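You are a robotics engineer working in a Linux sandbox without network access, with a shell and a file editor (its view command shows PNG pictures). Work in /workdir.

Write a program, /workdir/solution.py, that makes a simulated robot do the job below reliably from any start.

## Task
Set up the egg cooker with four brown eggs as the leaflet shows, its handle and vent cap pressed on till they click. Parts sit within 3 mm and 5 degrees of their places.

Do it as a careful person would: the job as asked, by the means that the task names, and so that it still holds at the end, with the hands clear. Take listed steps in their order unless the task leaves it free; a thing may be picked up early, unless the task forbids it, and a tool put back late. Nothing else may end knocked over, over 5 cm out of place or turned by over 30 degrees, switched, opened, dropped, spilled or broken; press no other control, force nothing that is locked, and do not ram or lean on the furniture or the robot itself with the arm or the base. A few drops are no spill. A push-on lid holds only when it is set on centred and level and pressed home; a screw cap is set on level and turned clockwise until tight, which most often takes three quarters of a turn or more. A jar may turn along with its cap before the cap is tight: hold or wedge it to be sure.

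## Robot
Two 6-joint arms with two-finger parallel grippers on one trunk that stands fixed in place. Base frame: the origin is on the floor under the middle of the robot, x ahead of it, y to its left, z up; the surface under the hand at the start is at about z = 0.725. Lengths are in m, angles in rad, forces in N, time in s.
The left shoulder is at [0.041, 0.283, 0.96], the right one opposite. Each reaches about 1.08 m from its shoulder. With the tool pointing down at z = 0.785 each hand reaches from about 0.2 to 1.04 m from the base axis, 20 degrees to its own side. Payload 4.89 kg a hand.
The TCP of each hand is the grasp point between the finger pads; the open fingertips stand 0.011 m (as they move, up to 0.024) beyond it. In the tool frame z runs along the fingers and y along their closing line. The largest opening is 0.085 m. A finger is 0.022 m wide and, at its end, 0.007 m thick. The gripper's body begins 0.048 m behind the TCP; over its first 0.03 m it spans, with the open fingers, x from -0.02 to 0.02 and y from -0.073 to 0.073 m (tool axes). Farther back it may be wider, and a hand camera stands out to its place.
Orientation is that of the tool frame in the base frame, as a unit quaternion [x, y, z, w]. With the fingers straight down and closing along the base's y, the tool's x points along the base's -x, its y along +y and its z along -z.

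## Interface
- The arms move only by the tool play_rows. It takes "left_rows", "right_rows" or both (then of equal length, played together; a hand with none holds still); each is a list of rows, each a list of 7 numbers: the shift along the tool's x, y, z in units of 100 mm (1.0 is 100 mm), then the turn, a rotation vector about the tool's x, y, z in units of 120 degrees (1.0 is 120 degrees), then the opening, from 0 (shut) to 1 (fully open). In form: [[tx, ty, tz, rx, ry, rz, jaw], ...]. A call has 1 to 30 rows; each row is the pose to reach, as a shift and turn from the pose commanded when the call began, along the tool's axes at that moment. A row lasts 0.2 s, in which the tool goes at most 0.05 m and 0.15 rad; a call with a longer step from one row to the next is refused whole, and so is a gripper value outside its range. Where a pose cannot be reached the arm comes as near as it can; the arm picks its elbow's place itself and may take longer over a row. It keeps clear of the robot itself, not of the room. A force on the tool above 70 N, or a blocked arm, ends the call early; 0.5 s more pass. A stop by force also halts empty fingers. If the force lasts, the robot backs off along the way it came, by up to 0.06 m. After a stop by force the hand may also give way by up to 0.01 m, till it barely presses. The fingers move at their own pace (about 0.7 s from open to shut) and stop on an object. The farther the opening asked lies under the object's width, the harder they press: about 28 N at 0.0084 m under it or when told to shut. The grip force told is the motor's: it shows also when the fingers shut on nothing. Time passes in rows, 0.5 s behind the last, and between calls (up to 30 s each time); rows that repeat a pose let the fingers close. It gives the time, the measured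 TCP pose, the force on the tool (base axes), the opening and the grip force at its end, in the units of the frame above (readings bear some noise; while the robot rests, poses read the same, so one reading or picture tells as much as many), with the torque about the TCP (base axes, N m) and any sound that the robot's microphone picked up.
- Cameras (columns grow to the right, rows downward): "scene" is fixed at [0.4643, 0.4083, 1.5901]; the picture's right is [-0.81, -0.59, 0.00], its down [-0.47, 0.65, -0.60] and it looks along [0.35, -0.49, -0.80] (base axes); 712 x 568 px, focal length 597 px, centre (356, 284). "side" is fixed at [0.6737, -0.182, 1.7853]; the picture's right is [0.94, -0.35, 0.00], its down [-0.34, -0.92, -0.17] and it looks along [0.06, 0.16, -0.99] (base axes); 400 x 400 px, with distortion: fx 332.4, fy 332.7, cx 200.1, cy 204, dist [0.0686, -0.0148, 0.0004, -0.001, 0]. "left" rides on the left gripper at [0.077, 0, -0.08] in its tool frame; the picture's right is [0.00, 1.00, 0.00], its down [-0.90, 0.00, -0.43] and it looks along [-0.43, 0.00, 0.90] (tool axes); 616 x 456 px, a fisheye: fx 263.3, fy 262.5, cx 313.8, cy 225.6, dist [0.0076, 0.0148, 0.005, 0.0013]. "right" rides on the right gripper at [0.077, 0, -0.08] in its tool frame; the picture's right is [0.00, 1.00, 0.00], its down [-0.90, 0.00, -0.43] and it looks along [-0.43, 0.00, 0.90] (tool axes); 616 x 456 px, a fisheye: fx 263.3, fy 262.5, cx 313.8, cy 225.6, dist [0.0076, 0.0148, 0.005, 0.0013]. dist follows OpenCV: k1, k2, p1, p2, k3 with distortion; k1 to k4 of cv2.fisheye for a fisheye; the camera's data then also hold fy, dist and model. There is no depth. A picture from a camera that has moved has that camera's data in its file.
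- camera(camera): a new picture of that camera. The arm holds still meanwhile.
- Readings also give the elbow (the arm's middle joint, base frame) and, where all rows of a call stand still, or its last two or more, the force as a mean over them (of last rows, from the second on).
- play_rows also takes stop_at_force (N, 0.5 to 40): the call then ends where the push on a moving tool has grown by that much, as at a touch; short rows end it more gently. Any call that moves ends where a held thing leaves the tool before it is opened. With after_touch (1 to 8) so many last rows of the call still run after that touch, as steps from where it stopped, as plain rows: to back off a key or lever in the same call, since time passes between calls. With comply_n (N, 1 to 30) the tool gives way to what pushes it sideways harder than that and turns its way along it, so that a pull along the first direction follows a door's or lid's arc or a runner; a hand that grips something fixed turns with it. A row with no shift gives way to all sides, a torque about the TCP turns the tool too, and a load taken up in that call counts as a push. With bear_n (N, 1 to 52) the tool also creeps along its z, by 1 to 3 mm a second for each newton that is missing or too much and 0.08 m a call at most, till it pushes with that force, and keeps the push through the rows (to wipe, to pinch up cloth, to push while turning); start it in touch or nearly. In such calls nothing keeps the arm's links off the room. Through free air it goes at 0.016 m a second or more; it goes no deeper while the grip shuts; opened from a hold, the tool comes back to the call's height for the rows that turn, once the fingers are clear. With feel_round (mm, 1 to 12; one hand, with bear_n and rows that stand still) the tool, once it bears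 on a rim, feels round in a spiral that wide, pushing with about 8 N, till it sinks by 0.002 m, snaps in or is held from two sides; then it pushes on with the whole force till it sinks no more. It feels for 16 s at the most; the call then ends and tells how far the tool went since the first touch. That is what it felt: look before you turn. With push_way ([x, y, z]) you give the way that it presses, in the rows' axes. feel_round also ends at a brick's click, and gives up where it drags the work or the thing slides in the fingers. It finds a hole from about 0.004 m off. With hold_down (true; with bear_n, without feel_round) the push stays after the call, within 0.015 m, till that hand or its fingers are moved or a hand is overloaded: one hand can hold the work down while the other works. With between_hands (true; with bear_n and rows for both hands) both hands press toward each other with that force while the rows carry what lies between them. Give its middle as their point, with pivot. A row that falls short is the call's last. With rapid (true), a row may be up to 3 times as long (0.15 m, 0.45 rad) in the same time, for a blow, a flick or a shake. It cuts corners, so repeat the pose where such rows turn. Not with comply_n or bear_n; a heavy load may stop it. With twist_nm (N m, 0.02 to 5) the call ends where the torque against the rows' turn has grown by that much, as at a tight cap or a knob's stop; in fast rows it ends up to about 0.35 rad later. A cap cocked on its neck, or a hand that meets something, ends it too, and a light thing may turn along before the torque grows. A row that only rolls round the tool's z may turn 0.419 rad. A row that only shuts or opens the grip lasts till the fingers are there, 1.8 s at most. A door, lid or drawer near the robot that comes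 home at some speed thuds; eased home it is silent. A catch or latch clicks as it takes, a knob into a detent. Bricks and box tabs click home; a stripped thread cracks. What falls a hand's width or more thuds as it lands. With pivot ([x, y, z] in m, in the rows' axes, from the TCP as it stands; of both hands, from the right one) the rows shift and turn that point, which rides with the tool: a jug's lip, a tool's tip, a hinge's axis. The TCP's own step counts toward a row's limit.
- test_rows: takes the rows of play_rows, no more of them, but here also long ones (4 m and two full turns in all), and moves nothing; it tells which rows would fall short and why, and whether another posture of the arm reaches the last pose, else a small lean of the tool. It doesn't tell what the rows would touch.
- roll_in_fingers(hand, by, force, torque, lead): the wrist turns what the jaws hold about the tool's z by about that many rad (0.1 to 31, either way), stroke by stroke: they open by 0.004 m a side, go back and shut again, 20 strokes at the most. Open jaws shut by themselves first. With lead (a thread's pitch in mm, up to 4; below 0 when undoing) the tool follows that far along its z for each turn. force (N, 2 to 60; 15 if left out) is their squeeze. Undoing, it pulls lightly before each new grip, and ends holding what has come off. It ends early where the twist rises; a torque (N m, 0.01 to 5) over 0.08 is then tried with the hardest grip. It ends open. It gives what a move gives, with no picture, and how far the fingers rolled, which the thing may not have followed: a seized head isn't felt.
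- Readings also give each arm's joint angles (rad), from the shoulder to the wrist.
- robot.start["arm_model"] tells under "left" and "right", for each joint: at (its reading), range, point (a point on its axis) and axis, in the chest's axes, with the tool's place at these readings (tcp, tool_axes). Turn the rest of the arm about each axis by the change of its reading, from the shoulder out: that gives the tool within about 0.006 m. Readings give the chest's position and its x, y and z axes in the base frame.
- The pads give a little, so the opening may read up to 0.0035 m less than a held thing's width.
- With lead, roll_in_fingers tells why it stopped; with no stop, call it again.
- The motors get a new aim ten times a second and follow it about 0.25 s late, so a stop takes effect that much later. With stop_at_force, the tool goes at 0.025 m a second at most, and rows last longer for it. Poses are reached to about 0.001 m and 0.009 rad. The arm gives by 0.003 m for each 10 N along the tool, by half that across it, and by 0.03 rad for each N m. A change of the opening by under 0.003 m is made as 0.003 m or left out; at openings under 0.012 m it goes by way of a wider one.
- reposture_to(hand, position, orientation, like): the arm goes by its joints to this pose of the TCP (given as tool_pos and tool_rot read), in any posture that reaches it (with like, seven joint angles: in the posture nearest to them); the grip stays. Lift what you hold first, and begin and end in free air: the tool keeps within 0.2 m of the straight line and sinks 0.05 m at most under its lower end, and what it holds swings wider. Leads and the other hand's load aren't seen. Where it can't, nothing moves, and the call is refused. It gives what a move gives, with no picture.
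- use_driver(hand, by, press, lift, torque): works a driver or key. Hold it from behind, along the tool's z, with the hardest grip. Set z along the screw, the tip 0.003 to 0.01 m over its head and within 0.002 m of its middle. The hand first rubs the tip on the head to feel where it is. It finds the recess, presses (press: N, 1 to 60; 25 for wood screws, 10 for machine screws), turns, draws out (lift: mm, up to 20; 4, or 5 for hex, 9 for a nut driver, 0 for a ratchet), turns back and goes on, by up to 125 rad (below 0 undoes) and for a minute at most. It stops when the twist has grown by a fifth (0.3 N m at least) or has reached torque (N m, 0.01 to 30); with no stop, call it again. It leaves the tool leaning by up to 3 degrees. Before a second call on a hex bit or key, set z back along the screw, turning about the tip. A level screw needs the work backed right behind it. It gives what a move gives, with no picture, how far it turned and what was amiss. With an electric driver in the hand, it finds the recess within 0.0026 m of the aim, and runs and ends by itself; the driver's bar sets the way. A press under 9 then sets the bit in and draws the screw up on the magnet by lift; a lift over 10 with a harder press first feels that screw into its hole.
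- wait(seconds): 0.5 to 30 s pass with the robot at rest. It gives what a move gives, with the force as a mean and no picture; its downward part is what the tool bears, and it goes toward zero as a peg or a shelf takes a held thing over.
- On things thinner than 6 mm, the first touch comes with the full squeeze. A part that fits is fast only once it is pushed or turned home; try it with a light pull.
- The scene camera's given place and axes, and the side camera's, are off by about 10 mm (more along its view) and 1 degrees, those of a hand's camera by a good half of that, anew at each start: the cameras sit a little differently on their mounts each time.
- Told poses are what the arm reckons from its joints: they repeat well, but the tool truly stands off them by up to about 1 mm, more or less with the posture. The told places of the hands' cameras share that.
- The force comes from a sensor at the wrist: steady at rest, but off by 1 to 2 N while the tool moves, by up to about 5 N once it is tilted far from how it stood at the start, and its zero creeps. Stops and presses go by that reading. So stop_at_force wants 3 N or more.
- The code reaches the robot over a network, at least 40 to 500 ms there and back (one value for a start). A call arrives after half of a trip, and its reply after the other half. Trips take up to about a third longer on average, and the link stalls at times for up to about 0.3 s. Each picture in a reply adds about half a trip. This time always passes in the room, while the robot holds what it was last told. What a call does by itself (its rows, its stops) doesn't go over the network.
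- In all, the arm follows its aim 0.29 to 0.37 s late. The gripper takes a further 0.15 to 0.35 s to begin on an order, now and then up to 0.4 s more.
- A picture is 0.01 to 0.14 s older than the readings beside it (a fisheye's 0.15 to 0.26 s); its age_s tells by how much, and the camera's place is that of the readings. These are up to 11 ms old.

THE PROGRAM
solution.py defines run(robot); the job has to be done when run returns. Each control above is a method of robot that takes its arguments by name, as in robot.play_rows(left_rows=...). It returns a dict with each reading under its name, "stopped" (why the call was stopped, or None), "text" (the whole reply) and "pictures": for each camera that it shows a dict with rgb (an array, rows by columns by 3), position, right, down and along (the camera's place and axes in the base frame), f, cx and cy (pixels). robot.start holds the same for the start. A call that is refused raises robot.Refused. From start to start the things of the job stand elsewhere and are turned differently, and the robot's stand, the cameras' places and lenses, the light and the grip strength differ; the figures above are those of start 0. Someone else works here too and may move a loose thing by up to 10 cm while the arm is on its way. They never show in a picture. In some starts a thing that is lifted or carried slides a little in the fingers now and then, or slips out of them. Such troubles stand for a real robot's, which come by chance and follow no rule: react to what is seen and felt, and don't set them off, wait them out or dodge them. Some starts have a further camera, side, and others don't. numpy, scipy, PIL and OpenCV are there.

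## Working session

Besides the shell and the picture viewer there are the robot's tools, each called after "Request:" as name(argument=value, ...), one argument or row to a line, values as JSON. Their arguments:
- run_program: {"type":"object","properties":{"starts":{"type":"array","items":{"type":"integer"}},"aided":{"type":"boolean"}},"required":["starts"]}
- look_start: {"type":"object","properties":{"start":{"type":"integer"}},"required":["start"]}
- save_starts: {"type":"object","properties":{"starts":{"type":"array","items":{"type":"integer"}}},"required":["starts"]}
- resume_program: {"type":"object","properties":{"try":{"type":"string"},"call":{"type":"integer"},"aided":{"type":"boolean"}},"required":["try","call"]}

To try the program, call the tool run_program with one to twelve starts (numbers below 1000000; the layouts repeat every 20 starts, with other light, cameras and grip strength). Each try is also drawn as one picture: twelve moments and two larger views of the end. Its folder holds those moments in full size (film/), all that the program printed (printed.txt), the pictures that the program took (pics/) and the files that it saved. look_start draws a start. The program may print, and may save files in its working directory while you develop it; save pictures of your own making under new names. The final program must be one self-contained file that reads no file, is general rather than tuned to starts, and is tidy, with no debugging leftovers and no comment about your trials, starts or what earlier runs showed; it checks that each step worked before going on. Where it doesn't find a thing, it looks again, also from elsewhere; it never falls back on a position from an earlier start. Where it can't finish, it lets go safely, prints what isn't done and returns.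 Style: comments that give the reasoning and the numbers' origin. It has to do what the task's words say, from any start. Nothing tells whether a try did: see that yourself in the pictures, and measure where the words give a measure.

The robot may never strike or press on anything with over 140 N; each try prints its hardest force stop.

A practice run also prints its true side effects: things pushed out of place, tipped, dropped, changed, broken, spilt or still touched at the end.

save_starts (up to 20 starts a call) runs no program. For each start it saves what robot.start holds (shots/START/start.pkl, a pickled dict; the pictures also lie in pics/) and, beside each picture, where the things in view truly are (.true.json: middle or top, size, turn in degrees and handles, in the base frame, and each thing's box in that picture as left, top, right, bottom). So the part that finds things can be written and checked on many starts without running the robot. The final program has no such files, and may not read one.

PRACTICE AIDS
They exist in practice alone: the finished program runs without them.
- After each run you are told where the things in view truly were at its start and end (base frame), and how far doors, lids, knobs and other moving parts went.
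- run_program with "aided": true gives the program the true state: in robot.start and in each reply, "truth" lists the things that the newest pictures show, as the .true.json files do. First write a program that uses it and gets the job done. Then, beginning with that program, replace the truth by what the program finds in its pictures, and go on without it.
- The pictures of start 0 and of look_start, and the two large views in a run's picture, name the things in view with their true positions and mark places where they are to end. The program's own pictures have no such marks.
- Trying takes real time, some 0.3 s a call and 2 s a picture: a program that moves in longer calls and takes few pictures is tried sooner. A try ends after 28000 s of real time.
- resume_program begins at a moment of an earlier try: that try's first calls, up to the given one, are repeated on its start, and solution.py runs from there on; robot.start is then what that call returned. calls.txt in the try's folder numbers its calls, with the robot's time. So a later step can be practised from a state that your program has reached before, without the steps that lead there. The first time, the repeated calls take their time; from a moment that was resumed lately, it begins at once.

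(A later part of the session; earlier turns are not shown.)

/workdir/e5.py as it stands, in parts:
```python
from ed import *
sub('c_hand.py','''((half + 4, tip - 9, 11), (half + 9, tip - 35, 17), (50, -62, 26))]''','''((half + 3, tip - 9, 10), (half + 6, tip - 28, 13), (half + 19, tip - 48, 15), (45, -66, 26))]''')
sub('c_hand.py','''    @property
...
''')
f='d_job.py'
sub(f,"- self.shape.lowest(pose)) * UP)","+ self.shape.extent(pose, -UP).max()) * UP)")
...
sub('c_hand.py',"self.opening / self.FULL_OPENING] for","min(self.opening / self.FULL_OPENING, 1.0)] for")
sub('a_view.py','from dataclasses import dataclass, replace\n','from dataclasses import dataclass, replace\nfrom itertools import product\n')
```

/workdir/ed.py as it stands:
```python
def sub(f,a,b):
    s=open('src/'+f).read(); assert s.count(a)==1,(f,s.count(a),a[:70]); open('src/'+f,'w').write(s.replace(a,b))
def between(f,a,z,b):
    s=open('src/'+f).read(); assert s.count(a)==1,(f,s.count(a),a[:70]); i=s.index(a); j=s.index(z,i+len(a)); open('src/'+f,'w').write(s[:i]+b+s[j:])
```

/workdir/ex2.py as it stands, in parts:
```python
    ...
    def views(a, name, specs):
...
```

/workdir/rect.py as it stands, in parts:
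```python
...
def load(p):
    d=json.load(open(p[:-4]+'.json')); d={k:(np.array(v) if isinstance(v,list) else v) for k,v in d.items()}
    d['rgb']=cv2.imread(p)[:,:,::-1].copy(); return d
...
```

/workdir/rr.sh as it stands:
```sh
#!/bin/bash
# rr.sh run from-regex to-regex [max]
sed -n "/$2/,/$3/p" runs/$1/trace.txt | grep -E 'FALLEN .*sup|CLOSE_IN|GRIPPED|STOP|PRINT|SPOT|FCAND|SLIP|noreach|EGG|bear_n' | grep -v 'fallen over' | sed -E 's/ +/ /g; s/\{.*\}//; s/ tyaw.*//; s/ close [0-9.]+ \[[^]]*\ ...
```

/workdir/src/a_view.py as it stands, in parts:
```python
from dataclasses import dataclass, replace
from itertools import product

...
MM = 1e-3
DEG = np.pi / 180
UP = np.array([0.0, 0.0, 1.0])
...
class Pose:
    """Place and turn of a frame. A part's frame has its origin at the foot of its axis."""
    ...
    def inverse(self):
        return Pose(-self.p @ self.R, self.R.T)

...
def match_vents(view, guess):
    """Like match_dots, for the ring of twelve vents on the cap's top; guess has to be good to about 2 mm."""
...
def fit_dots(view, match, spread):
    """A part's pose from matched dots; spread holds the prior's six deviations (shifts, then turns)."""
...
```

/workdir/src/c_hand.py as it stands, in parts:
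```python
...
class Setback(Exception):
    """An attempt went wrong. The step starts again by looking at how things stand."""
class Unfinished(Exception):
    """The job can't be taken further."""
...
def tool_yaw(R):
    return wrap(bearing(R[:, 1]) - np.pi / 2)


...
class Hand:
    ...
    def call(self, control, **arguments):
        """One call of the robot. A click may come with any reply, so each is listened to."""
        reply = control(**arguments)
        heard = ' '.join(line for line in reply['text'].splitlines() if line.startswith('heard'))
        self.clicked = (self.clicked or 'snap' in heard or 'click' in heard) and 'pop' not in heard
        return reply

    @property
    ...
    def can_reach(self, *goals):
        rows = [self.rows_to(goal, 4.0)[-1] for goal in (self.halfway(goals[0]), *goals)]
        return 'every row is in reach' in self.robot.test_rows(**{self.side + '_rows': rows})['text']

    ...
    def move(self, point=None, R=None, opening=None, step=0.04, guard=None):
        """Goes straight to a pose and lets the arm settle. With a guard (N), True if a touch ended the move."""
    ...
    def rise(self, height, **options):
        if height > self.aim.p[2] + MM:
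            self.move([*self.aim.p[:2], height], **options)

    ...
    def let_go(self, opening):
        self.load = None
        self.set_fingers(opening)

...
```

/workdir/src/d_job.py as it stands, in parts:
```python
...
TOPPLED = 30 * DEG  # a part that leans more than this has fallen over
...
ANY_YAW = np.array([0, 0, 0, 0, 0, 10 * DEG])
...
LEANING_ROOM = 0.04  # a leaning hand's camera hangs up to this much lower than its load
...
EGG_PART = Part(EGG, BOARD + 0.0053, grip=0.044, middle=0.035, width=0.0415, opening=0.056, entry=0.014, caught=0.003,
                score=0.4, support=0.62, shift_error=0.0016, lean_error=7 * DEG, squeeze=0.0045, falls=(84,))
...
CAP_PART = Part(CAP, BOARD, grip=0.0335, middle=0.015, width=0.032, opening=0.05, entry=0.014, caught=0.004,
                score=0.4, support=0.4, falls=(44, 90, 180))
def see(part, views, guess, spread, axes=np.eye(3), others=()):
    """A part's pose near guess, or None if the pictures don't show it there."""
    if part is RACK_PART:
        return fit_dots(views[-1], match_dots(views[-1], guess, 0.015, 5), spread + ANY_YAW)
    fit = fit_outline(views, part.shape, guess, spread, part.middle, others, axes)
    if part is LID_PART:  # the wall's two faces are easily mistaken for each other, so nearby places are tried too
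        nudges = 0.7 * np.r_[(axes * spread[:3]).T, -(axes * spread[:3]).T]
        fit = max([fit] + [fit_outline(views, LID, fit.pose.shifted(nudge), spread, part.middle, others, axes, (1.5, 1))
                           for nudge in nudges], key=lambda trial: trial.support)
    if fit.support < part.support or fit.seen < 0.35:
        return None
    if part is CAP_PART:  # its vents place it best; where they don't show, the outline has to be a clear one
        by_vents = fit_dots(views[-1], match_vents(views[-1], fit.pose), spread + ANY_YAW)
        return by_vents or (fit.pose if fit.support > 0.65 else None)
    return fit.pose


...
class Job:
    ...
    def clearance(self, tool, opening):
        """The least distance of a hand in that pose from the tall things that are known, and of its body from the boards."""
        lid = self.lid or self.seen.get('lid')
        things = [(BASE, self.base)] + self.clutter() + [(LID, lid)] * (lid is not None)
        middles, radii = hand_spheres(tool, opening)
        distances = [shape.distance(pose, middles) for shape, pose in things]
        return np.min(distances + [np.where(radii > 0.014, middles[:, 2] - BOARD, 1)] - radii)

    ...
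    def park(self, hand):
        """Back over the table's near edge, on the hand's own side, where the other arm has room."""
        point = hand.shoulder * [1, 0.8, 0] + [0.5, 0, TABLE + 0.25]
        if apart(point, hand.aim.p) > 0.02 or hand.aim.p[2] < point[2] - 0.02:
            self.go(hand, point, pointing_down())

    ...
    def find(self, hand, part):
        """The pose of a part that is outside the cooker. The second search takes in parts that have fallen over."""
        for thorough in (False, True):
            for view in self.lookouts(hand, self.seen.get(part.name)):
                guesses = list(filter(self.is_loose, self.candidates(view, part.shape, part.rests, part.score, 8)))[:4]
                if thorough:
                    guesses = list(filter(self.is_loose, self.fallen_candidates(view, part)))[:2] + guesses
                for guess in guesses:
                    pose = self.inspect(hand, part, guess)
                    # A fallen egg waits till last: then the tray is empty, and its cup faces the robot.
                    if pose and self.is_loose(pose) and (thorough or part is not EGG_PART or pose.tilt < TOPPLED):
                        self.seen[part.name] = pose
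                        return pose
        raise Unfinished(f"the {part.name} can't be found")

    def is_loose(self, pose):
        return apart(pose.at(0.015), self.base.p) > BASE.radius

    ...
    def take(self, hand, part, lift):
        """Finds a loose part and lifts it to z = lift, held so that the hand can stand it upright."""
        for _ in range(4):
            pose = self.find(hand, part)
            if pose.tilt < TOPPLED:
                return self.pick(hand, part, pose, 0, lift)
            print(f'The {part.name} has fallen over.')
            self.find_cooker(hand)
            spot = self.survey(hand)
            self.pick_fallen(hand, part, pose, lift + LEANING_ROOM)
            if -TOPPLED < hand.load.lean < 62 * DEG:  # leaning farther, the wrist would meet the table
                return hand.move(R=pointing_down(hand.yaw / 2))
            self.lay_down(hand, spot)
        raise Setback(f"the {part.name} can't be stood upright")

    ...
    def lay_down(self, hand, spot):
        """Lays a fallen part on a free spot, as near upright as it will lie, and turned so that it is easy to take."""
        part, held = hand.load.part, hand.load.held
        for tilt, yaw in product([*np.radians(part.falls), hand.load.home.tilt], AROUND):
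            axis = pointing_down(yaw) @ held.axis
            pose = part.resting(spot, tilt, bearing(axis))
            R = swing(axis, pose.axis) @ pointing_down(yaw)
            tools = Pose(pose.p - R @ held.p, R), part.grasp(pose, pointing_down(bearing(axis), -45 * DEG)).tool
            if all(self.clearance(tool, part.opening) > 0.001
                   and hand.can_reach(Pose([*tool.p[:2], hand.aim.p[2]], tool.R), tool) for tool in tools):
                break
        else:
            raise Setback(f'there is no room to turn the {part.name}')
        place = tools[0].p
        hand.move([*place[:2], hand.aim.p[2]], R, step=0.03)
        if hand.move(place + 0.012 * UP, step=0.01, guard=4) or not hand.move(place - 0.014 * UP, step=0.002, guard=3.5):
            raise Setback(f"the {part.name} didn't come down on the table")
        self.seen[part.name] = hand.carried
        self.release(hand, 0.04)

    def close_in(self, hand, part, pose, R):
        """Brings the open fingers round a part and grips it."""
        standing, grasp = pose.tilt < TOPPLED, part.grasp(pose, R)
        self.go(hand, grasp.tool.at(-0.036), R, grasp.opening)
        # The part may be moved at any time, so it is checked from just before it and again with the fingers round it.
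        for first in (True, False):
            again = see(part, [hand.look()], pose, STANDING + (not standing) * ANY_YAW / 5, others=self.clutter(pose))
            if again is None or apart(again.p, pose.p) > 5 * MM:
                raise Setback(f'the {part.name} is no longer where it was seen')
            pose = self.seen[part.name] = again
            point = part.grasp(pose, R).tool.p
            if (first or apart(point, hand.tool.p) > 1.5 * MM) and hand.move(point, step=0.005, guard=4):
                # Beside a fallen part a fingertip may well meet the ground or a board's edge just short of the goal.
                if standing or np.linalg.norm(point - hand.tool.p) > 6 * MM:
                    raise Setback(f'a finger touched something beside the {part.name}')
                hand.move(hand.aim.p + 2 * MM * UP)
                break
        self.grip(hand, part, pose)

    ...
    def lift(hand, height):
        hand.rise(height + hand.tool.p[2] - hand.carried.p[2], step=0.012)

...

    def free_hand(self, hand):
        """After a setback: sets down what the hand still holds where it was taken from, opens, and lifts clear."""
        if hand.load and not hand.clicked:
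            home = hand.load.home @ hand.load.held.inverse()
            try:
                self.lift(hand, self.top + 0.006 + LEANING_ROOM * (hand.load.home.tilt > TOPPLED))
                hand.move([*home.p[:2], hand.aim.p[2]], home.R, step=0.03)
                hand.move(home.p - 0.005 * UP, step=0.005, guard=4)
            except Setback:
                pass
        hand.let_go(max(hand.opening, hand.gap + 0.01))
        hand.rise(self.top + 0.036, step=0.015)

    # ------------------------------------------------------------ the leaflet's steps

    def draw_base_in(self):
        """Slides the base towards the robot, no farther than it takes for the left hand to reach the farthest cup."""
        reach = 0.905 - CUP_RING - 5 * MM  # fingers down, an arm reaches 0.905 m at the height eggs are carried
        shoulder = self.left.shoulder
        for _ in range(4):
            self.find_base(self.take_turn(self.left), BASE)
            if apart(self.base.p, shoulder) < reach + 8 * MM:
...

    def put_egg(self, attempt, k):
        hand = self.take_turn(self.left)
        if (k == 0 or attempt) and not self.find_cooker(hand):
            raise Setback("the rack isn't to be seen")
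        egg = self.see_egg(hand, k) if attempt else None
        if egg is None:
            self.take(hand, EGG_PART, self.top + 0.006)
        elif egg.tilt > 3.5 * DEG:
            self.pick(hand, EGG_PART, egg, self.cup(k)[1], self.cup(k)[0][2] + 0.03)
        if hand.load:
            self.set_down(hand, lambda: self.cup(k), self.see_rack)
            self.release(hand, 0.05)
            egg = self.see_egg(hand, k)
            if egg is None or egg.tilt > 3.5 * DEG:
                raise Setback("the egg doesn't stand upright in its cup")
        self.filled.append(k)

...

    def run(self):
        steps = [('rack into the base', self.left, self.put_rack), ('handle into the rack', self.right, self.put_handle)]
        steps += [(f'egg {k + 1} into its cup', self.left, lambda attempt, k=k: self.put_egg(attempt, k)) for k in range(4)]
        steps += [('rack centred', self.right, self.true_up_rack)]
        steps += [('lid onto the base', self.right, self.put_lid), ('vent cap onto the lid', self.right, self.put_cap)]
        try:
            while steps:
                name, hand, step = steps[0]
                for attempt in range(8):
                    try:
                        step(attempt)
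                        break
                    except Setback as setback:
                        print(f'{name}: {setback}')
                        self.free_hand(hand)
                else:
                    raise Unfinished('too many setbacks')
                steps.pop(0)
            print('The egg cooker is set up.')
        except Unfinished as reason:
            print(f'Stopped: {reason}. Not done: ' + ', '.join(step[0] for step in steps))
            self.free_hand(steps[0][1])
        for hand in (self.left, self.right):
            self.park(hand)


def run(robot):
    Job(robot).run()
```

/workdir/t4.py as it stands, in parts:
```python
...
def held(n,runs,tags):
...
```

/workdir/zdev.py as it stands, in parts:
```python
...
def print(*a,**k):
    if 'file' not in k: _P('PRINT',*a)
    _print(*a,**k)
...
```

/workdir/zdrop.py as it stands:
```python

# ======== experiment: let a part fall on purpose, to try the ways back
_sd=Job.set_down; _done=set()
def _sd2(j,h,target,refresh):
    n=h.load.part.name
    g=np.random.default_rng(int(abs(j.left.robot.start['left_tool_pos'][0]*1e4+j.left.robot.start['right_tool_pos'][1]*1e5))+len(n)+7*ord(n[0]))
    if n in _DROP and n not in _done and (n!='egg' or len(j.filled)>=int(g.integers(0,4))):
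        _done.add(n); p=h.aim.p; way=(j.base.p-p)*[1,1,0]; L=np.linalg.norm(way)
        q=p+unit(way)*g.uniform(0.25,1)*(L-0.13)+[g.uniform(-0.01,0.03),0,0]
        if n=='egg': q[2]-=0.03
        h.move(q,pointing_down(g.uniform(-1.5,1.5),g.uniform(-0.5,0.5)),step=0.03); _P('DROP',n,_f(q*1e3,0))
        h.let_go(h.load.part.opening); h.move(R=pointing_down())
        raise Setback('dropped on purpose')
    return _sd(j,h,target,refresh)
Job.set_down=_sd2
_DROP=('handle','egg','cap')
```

```bash
cd /workdir && for n in 1 2 3; do echo "== $n"; ./rr.sh 018_start$n 'DROP egg' 'STEP true_up' 45; done
```

```text
== 1
 549.1 PRINT egg 2 into its cup: dropped on purpose
 564.4 EGG 1 None 
 577.5 CLOSE_IN egg yaw 0 lean 0 clear 63
 584.8 GRIPPED egg lean 0
 601.0 play l 9 [814.9 -0.5 825.3] e [0.4 0.0 5.7] F [0.7 -0.2 1.5] gap 41.6  STOP 
 614.7 EGG 1 tilt 0.8 | err[0.6 0.2 0.3] ttilt 0
 627.7 CLOSE_IN egg yaw 0 lean 0 clear 63
 635.0 GRIPPED egg lean -0
 651.5 play l 10 [759.3 -70.5 825.3] e [0.2 -0.0 5.4] F [0.0 0.1 1.5] gap 41.6  STOP 
 665.2 EGG 2 tilt 0.8 | err[0.3 0.5 0.2] ttilt 0
 681.0 FALLEN egg [122, 123, 124] sup 0.98 tilt 86.5 to -146.4| err[-0.4 0.5 0.4] ttilt 89
 700.1 FALLEN egg [126, 127, 128] sup 0.98 tilt 85.7 to -146.5| err[-0.3 0.5 0.2] ttilt 89
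 719.2 FALLEN egg [130, 131, 132] sup 0.98 tilt 87.4 to -146.3| err[-0.2 0.4 0.2] ttilt 89
 744.1 FALLEN egg [135, 136, 137] sup 0.99 tilt 87.0 to -146.5| err[-0.5 0.3 0.5] ttilt 89
 754.5 FCAND 139 [745 78]
 777.9 FALLEN egg [140, 141, 142] sup 0.99 tilt 87.0 to -146.4| err[-0.6 0.5 0.4] ttilt 89
 787.5 SPOT 144 [858 194 733]
 787.5 CLOSE_IN egg yaw -56 lean 0 clear 14
 802.2 GRIPPED egg lean 180
 817.5 play l 14 [858.8 201.3 771.1] e [0.4 0.4 22.6] F [-0.4 0.1 0.9] gap 56.0  STOP 
 835.7 FALLEN egg [148, 149, 150] sup 1.00 tilt 88.7 to -90.4| err[0.3 0.2 -0.1] ttilt 89
 853.9 FALLEN egg [152, 153, 154] sup 1.00 tilt 88.2 to -90.3| err[0.7 0.4 -0.1] ttilt 89
 872.1 FALLEN egg [156, 157, 158] sup 1.00 tilt 87.9 to -90.6| err[0.5 0.5 0.1] ttilt 89
 892.1 FALLEN egg [160, 161, 162] sup 1.00 tilt 88.6 to -90.0| err[0.4 0.3 -0.1] ttilt 89
 915.7 FALLEN egg [165, 166, 167] sup 1.00 tilt 88.8 to -90.0| err[0.4 0.2 -0.0] ttilt 89
 920.4 FCAND 168 [859 195]
 943.8 FALLEN egg [169, 170, 171] sup 1.00 tilt 88.3 to -90.4| err[0.5 0.4 -0.1] ttilt 89
 953.4 SPOT 173 [854 274 733]
 953.4 CLOSE_IN egg yaw -90 lean 45 clear 16
 969.9 GRIPPED egg lean 43
 987.7 play l 9 [745.8 -2.4 824.2] e [-0.1 0.3 5.4] F [0.7 -1.6 1.8] gap 40.8  STOP 
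1004.2 EGG 3 tilt 1.6 | err[0.0 0.4 0.5] ttilt 1
== 2
 388.1 PRINT egg 2 into its cup: dropped on purpose
 403.2 EGG 1 None 
 416.4 CLOSE_IN egg yaw 0 lean 0 clear 64
 424.2 GRIPPED egg lean 0
 440.5 play l 10 [805.8 -56.2 825.5] e [0.5 0.3 4.3] F [-0.1 0.1 0.8] gap 41.6  STOP 
 455.2 EGG 1 tilt 0.6 | err[0.2 -0.4 0.6] ttilt 0
 468.7 CLOSE_IN egg yaw 0 lean 0 clear 63
 476.2 GRIPPED egg lean -0
 492.6 play l 10 [722.6 -88.0 824.4] e [-0.0 0.3 5.0] F [0.0 -0.1 1.1] gap 41.6  STOP 
 507.3 EGG 2 tilt 0.6 | err[-0.1 -0.1 0.5] ttilt 0
 537.2 FCAND 101 [610 49]
 563.6 FALLEN egg [102, 103, 104] sup 0.83 tilt 87.1 to -113.8| err[-0.4 -0.8 -0.1] ttilt 89
 573.6 SPOT 106 [838 232 733]
 573.6 CLOSE_IN egg yaw -114 lean 45 clear 26
 591.3 GRIPPED egg lean 42
 609.4 play l 9 [746.0 -23.7 824.4] e [0.1 0.4 5.5] F [-0.7 1.4 0.2] gap 41.3  STOP 
 622.7 EGG 3 tilt 3.0 | err[-0.3 0.0 0.3] ttilt 2
== 3
 277.9 PRINT egg 2 into its cup: dropped on purpose
 291.5 EGG 1 None 
 303.1 CLOSE_IN egg yaw 0 lean 0 clear 63
 309.6 GRIPPED egg lean -0
 324.6 play l 10 [796.3 -25.7 831.3] e [0.8 -0.1 4.8] F [-0.4 0.3 0.4] gap 41.9  STOP 
 336.8 EGG 1 tilt 3.1 | err[-0.4 0.5 -0.1] ttilt 0
 348.5 CLOSE_IN egg yaw 0 lean 0 clear 63
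 354.6 GRIPPED egg lean -0
 369.4 play l 10 [744.9 -98.4 825.3] e [0.3 -0.0 5.4] F [-0.1 0.2 1.0] gap 41.9  STOP 
 381.4 EGG 2 tilt 0.7 | err[0.5 -0.2 0.2] ttilt 1
 395.4 FALLEN egg [88, 89, 90] sup 0.95 tilt 76.9 to 162.1| err[-0.2 0.6 0.9] ttilt 78
 412.2 FALLEN egg [92, 93, 94] sup 0.98 tilt 76.9 to 162.5| err[-0.4 0.8 0.8] ttilt 78
 429.1 FALLEN egg [96, 97, 98] sup 0.93 tilt 77.6 to 162.2| err[-0.1 0.6 0.9] ttilt 78
 452.2 FALLEN egg [101, 102, 103] sup 0.92 tilt 77.9 to 162.6| err[0.0 0.8 0.5] ttilt 78
 463.3 FCAND 105 [761 54] [817 -66]
 490.1 FALLEN egg [106, 107, 108] sup 0.90 tilt 77.8 to 162.7| err[-0.1 0.7 1.2] ttilt 78
 500.2 SPOT 110 [858 194 733]
 500.2 CLOSE_IN egg yaw -107 lean 0 clear 6
 515.7 GRIPPED egg lean 180
 532.1 play l 15 [858.1 199.6 763.8] e [0.3 0.1 14.7] F [-0.2 0.3 0.8] gap 55.7  STOP 
 548.5 FALLEN egg [114, 115, 116] sup 1.00 tilt 77.4 to -90.3| err[0.3 0.2 0.8] ttilt 78
 565.3 FALLEN egg [118, 119, 120] sup 1.00 tilt 77.7 to -90.4| err[0.4 0.5 0.6] ttilt 78
 582.2 FALLEN egg [122, 123, 124] sup 1.00 tilt 77.9 to -90.5| err[0.6 0.6 0.5] ttilt 78
 600.7 FALLEN egg [126, 127, 128] sup 1.00 tilt 78.3 to -89.9| err[0.3 0.3 0.5] ttilt 78
 624.6 FALLEN egg [131, 132, 133] sup 1.00 tilt 77.4 to -90.5| err[0.3 0.5 0.8] ttilt 78
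 629.5 FCAND 134 [857 197]
 655.6 FALLEN egg [135, 136, 137] sup 1.00 tilt 77.5 to -90.7| err[0.4 0.6 0.7] ttilt 78
 665.0 SPOT 139 [660 324 733]
 665.0 CLOSE_IN egg yaw -91 lean 45 clear 35
 680.0 GRIPPED egg lean 33
 696.6 play l 9 [729.3 -33.6 825.4] e [0.2 -0.3 5.4] F [1.8 1.2 1.0] gap 41.3  STOP 
 711.1 EGG 3 tilt 1.7 | err[0.1 -0.3 0.3] ttilt 2
```

View /workdir/start0/pics/000_scene.png

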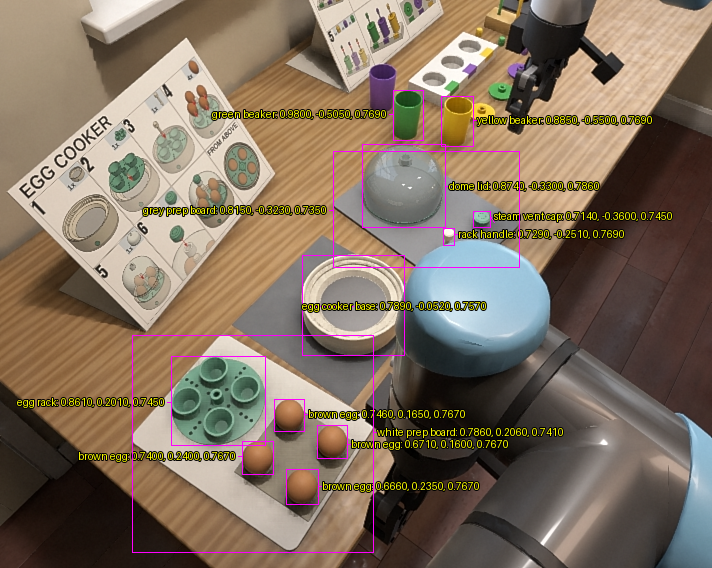

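```bash
cd /workdir && for n in 1 2 3; do echo "== $n"; ./rr.sh 018_start$n 'DROP cap' 'END' 45; done; ls runs/018_start1; ls runs | tail -30
```

```text
== 1
1091.0 PRINT vent cap onto the lid: dropped on purpose
1108.2 FALLEN cap [197, 198, 199] sup 0.79 tilt 177.8 to 166.8| err[0.1 0.1 0.2] ttilt 180
1125.7 SPOT 203 [676 -326 733]
1125.7 noreach [754 -247 759] yaw 0 lean 45
1125.7 CLOSE_IN cap yaw -60 lean 45 clear 30
1137.9 PRINT vent cap onto the lid: the cap is no longer where it was seen
1159.7 FALLEN cap [206, 207, 208] sup 0.79 tilt 178.1 to 179.1| err[0.2 0.3 -0.1] ttilt 180
1179.2 SPOT 212 [676 -326 733]
1179.2 CLOSE_IN cap yaw -60 lean 45 clear 29
1197.1 GRIPPED cap lean 136
1216.0 play r 15 [658.5 -325.7 758.2] e [-0.3 -0.2 15.0] F [-1.4 0.7 1.2] gap 32.0  STOP 
1237.2 FALLEN cap [216, 217, 218] sup 0.71 tilt 93.5 to 1.5| err[-0.8 -0.6 0.9] ttilt 90
1255.0 SPOT 222 [802 -340 733]
1255.0 CLOSE_IN cap yaw 1 lean 45 clear 30
1266.0 PRINT vent cap onto the lid: the cap is no longer where it was seen
1286.5 FALLEN cap [225, 226, 227] sup 0.74 tilt 93.9 to 3.1| err[-0.3 -0.6 -0.1] ttilt 90
1304.1 SPOT 231 [804 -340 733]
1304.1 CLOSE_IN cap yaw 3 lean 30 clear 35
1319.6 GRIPPED cap lean 64
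1323.9 noreach [813 -340 760] yaw -1 lean 45
1338.3 play r 15 [801.7 -343.9 759.6] e [0.3 0.3 13.9] F [0.3 1.2 2.0] gap 31.6  STOP 
1356.5 FALLEN cap [235, 236, 237] sup 0.78 tilt 44.2 to 58.2| err[0.9 -0.3 0.5] ttilt 44
1374.0 SPOT 241 [676 -326 733]
1374.0 CLOSE_IN cap yaw 58 lean 45 clear 31
1391.6 GRIPPED cap lean -1
1410.1 play r 10 [780.6 -35.8 911.1] e [0.2 0.5 6.0] F [-0.6 0.1 1.1] gap 31.2  STOP 
1412.3 play r 5 [780.7 -35.6 909.8] e [0.1 0.2 -1.3] F [-3.2 -0.2 12.6] gap 31.2  ['heard: snap']
1418.2 PRINT The egg cooker is set up.
== 2
 715.1 PRINT vent cap onto the lid: dropped on purpose
 732.4 FALLEN cap [131, 132, 133] sup 0.74 tilt 93.7 to 16.5| err[-0.4 -1.4 0.0] ttilt 90
 749.7 SPOT 137 [670 -356 733]
 749.7 noreach [772 -353 759] yaw 16 lean 45
 749.7 CLOSE_IN cap yaw 16 lean 30 clear 35
 763.5 PRINT vent cap onto the lid: the cap is no longer where it was seen
 784.1 FALLEN cap [141, 142, 143] sup 0.64 tilt 92.6 to 15.7| err[-0.3 -1.4 0.0] ttilt 90
 801.4 SPOT 147 [672 -356 733]
 801.4 CLOSE_IN cap yaw 16 lean 30 clear 35
 814.8 PRINT vent cap onto the lid: the cap is no longer where it was seen
 835.2 FALLEN cap [151, 152, 153] sup 0.70 tilt 92.1 to 15.2| err[-0.3 -1.2 0.0] ttilt 90
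 852.2 SPOT 157 [672 -356 733]
 852.2 CLOSE_IN cap yaw 15 lean 15 clear 38
 865.3 PRINT vent cap onto the lid: the cap is no longer where it was seen
 883.9 FALLEN cap [161, 162, 163] sup 0.72 tilt 92.1 to 14.9| err[-0.4 -1.1 -0.0] ttilt 90
 901.0 SPOT 167 [670 -356 733]
 901.0 CLOSE_IN cap yaw 15 lean 0 clear 40
 910.9 PRINT vent cap onto the lid: the cap is no longer where it was seen
 928.8 FALLEN cap [170, 171, 172] sup 0.66 tilt 92.6 to 15.7| err[-0.5 -1.2 0.2] ttilt 90
 946.5 SPOT 176 [670 -356 733]
 946.5 CLOSE_IN cap yaw -164 lean 0 clear 40
 967.3 GRIPPED cap lean -93
 989.5 play r 15 [678.5 -355.6 757.6] e [0.0 0.4 16.6] F [0.6 1.1 1.5] gap 31.2  STOP 
1011.1 FALLEN cap [180, 181, 182] sup 0.86 tilt 44.5 to 179.8| err[-0.1 -1.3 0.4] ttilt 44
1029.0 SPOT 186 [768 -344 733]
1029.0 noreach [660 -355 760] yaw 180 lean 45
1029.0 noreach [663 -355 761] yaw 180 lean 30
1029.0 noreach [666 -355 761] yaw 180 lean 15
1029.0 noreach [669 -355 760] yaw 180 lean 0
1029.0 CLOSE_IN cap yaw -0 lean 0 clear 38
1046.2 GRIPPED cap lean -45
1064.1 play r 15 [769.3 -343.9 760.0] e [0.0 0.1 14.3] F [-0.5 0.5 2.6] gap 31.2  STOP 
1081.4 FALLEN cap [190, 191, 192] sup 0.85 tilt 44.5 to -179.6| err[-0.6 -1.4 0.2] ttilt 45
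1098.7 SPOT 196 [674 -358 733]
1098.7 CLOSE_IN cap yaw -180 lean 45 clear 30
1120.2 GRIPPED cap lean -1
1139.1 play r 10 [762.4 -73.1 910.1] e [-0.1 0.3 6.3] F [0.1 0.4 2.5] gap 31.2  STOP 
1141.5 play r 5 [762.1 -73.1 909.0] e [-0.3 0.0 -1.1] F [-2.2 -0.5 13.1] gap 31.2  ['heard: snap']
1147.2 PRINT The egg cooker is set up.
== 3
 788.3 PRINT vent cap onto the lid: dropped on purpose
 803.5 FALLEN cap [163, 164, 165] sup 0.65 tilt 89.6 to 70.6| err[1.1 -0.2 0.2] ttilt 90
 818.8 SPOT 169 [772 -348 733]
 818.8 CLOSE_IN cap yaw 71 lean 30 clear 20
 829.6 PRINT vent cap onto the lid: the cap is no longer where it was seen
 849.0 FALLEN cap [172, 173, 174] sup 0.65 tilt 89.5 to 71.8| err[1.3 0.0 -0.1] ttilt 90
 864.0 SPOT 178 [770 -348 733]
 864.0 CLOSE_IN cap yaw 72 lean 15 clear 38
 879.4 GRIPPED cap lean 74
 883.5 noreach [778 -348 760] yaw -0 lean 45
 896.2 play r 14 [766.5 -353.6 758.0] e [0.0 0.1 13.6] F [-1.5 -1.8 -2.7] gap 31.4  STOP 
 912.4 FALLEN cap [182, 183, 184] sup 0.85 tilt 45.1 to 58.6| err[0.9 -0.7 0.1] ttilt 45
 928.1 SPOT 188 [858 -362 733]
 928.1 CLOSE_IN cap yaw 59 lean 45 clear 30
 944.3 GRIPPED cap lean 0
 960.1 play r 10 [767.7 -63.4 910.0] e [0.5 -0.2 6.5] F [-0.9 0.1 -0.5] gap 31.7  STOP 
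 962.1 play r 5 [767.5 -63.1 908.1] e [-0.2 0.3 -1.9] F [-4.1 -0.9 13.5] gap 31.4  ['heard: snap']
 967.0 PRINT The egg cooker is set up.
calls.txt
film
film.png
log.pkl
pics
printed.txt
solution.py
trace.txt
012_start18
012_start19
012_start4
012_start6
013_start0
014_start26
014_start27
014_start28
014_start29
014_start30
014_start31
015_start0
016_start32
016_start33
016_start34
016_start35
016_start36
016_start37
016_start38
016_start39
016_start40
016_start41
016_start42
016_start43
017_start1
017_start2
017_start3
018_start1
018_start2
018_start3
```

```bash
cd /workdir && cat > moves.py <<'EOF'
import glob,pickle,sys,numpy as np
for r in sorted(glob.glob('runs/'+sys.argv[1]+'*')):
    try: L=pickle.load(open(r+'/log.pkl','rb'))
    except Exception as e: continue
    last={}; out=[]
    for i,e in enumerate(L):
        if not e['truth']: continue
        for t in e['truth']:
            n=t['name']
            if n=='brown egg': continue
            c=np.array(t['centre'])
            if n in last and np.hypot(*(c-last[n])[:2])>0.012 and abs(c[2]-last[n][2])<0.006 and c[2]<0.8 and (n=='egg cooker base' or e['gap']>0.036 or True):
                out.append(f"{n}@{i}:{e['tag']} {np.round((c-last[n])[:2]*1e3)}")
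            last[n]=c
    if out: print(r[5:],out)
EOF
python3 moves.py '01[0-6]' | cut -c1-260
```

```text
010_start2 ['egg cooker base@9:put_rack [-84.  -5.]']
010_start3 ['egg cooker base@9:put_rack [-49.  -1.]']
011_start0 ['egg cooker base@9:put_rack [-14.   1.]']
011_start1 ['egg cooker base@8:put_rack [-20.  62.]']
011_start14 ['egg cooker base@9:put_rack [-77.  -4.]']
011_start18 ['egg cooker base@9:put_rack [-92.   0.]']
011_start19 ['egg cooker base@9:put_rack [-47.  -5.]']
011_start24 ['egg cooker base@9:put_rack [-56.  -1.]']
011_start25 ['egg cooker base@9:put_rack [-58.  -2.]', 'egg rack@20:put_rack [-8. 30.]']
011_start4 ['egg cooker base@9:put_rack [-55.  -1.]']
011_start6 ['egg cooker base@9:put_rack [-19.   0.]']
011_start7 ['egg cooker base@9:put_rack [-44.  -4.]']
012_start0 ['egg cooker base@11:put_rack [-15.   1.]']
012_start1 ['egg cooker base@9:put_rack [-34.   2.]', 'egg cooker base@119:put_cap [-27. -56.]', 'egg rack@119:put_cap [-29. -58.]']
012_start16 ['egg cooker base@122:put_cap [ -2. -20.]', 'egg rack@122:put_cap [ -3. -22.]', 'rack handle@123:put_cap [-1. 12.]', 'egg cooker base@126:put_cap [-20. -62.]']
012_start18 ['egg cooker base@9:put_rack [-91.   2.]', 'egg cooker base@111:put_cap [-21. -78.]', 'egg rack@111:put_cap [-20. -70.]', 'green beaker@111:put_cap [  4. -24.]']
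012_start19 ['egg cooker base@19:put_rack [-59. -36.]', 'egg cooker base@23:put_rack [-13.  -1.]', 'egg cooker base@111:put_cap [ 32. -36.]', 'egg rack@111:put_cap [ 32. -36.]']
012_start4 ['egg cooker base@13:put_rack [-55.  -1.]']
012_start6 ['egg cooker base@9:put_rack [-19.   1.]', 'steam vent cap@104:put_cap [14. 61.]', 'egg cooker base@116:put_cap [-26. -87.]', 'egg rack@116:put_cap [ -94. -168.]', 'steam vent cap@149:put_cap [105. -22.]']
014_start26 ['egg cooker base@8:put_rack [ 50. -56.]', 'egg cooker base@11:put_rack [-112.    3.]']
014_start27 ['egg cooker base@8:put_rack [-45.  -3.]']
014_start28 ['egg cooker base@8:put_rack [-96.  -3.]']
014_start29 ['dome lid@85:put_lid [-51.  33.]']
014_start31 ['egg cooker base@8:put_rack [-14.   0.]', 'steam vent cap@103:put_cap [ 87. 133.]']
016_start34 ['egg cooker base@8:put_rack [-77.  -3.]']
016_start35 ['egg cooker base@8:put_rack [-15.   0.]']
016_start37 ['egg cooker base@8:put_rack [-66.  -2.]']
016_start38 ['egg cooker base@8:put_rack [-92.   1.]', 'steam vent cap@85:put_cap [39. 61.]']
016_start39 ['egg cooker base@8:put_rack [-47.  -4.]', 'dome lid@80:put_lid [-58.  16.]']
016_start40 ['egg cooker base@8:put_rack [-14.   0.]']
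016_start41 ['egg cooker base@8:put_rack [-34.   2.]', 'steam vent cap@93:put_cap [-25.  29.]']
016_start42 ['egg cooker base@8:put_rack [-87.  -6.]']
016_start43 ['egg cooker base@8:put_rack [-53.  -2.]']
```

```bash
cd /workdir && cp -r src src_018 && cat > e6.py <<'EOF'
from ed import *
d='d_job.py'
sub(d,"""    if part is CAP_PART:  # its vents place it best; where they don't show, the outline has to be a clear one
        by_vents = fit_dots(views[-1], match_vents(views[-1], fit.pose), spread + ANY_YAW)
        return by_vents or (fit.pose if fit.support > 0.65 else None)
""","""    if part is CAP_PART and guess.tilt < TOPPLED:  # its vents place it best; without them the outline must be clear
        by_vents = fit_dots(views[-1], match_vents(views[-1], fit.pose), spread + ANY_YAW)
        return by_vents or (fit.pose if fit.support > 0.65 else None)
""")
sub(d,"hand.load.lean < 62 * DEG","hand.load.lean < 66 * DEG")
sub(d,"""            if all(self.clearance(tool, part.opening) > 0.001
                   and hand.can_reach(Pose([*tool.p[:2], hand.aim.p[2]], tool.R), tool) for tool in tools):
""","""            if all(abs(tool_yaw(tool.R)) < 150 * DEG and self.clearance(tool, part.opening) > 0.001
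                   and hand.can_reach(Pose([*tool.p[:2], hand.aim.p[2]], tool.R), tool) for tool in tools):
""")
sub(d,"np.linalg.norm(point - hand.tool.p) > 6 * MM:","np.linalg.norm(point - hand.tool.p) > 8 * MM:")
sub(d,"""                    # A fallen egg waits till last: then the tray is empty, and its cup faces the robot.
                    if pose and self.is_loose(pose) and (thorough or part is not EGG_PART or pose.tilt < TOPPLED):
""","""                    # A fallen egg waits till last: then the tray is empty, and its cup faces the robot.
                    waits = part is EGG_PART and not thorough and len(self.filled) < 3
                    if pose and self.is_loose(pose) and not (waits and pose.tilt > TOPPLED):
""")
c='c_hand.py'
sub(c,"""        reply = control(**arguments)
        heard""","""        try:
            reply = control(**arguments)
        except self.robot.Refused as refusal:
            raise Setback(f'the robot refused a call ({refusal})') from refusal
        heard""")
sub(c,"self.robot.test_rows(**{self.side + '_rows': rows})['text']","self.call(self.robot.test_rows, **{self.side + '_rows': rows})['text']")
between(d,"    def free_hand(self, hand):","    # ------------------------------------------------------------ the leaflet's steps",'''    def free_hands(self):
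        """After a setback: sets down what a hand still holds where it was taken from, opens, and lifts clear."""
        for hand in (self.left, self.right):
            if hand.load and not hand.clicked:
                with suppress(Setback):
                    home = hand.load.home @ hand.load.held.inverse()
                    self.lift(hand, self.top + 0.006 + LEANING_ROOM * (hand.load.home.tilt > TOPPLED))
                    hand.move([*home.p[:2], hand.aim.p[2]], home.R, step=0.03)
                    hand.move(home.p - 0.005 * UP, step=0.005, guard=4)
            if hand.load or hand.aim.p[2] < self.top + 0.035:
                with suppress(Setback):
                    hand.let_go(max(hand.opening, hand.gap + 0.01))
                    hand.rise(self.top + 0.036, step=0.015)

''')
between(d,"    def run(self):","def run(robot):",'''    def carry_out(self, name, step):
        for attempt in range(8):
            try:
                return step(attempt)
            except Setback as setback:
                print(f'{name}: {setback}')
                self.free_hands()
        raise Unfinished('too many setbacks')

    def run(self):
        steps = [('rack into the base', self.put_rack), ('handle into the rack', self.put_handle),
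                 *((f'egg {k + 1} into its cup', partial(self.put_egg, k)) for k in range(4)),
                 ('rack centred', self.true_up_rack), ('lid onto the base', self.put_lid),
                 ('vent cap onto the lid', self.put_cap)]
        try:
            while steps:
                self.carry_out(*steps[0])
                steps.pop(0)
            print('The egg cooker is set up.')
        except Unfinished as reason:
            print(f'Stopped: {reason}. Not done: ' + ', '.join(name for name, _ in steps))
            self.free_hands()
        for hand in (self.left, self.right):
            with suppress(Setback):
                self.park(hand)


''')
sub(d,"def put_egg(self, attempt, k):","def put_egg(self, k, attempt):")
sub('a_view.py',"from dataclasses import dataclass, replace\n","from contextlib import suppress\nfrom dataclasses import dataclass, replace\nfrom functools import partial\n")
EOF
python3 e6.py && ./mk.sh zdev.py && grep -n "free_hand" solution.py zdev.py zdrop.py
```

```text
1574 solution.py
solution.py:1284:    def free_hands(self):
solution.py:1474:                self.free_hands()
solution.py:1489:            self.free_hands()
```

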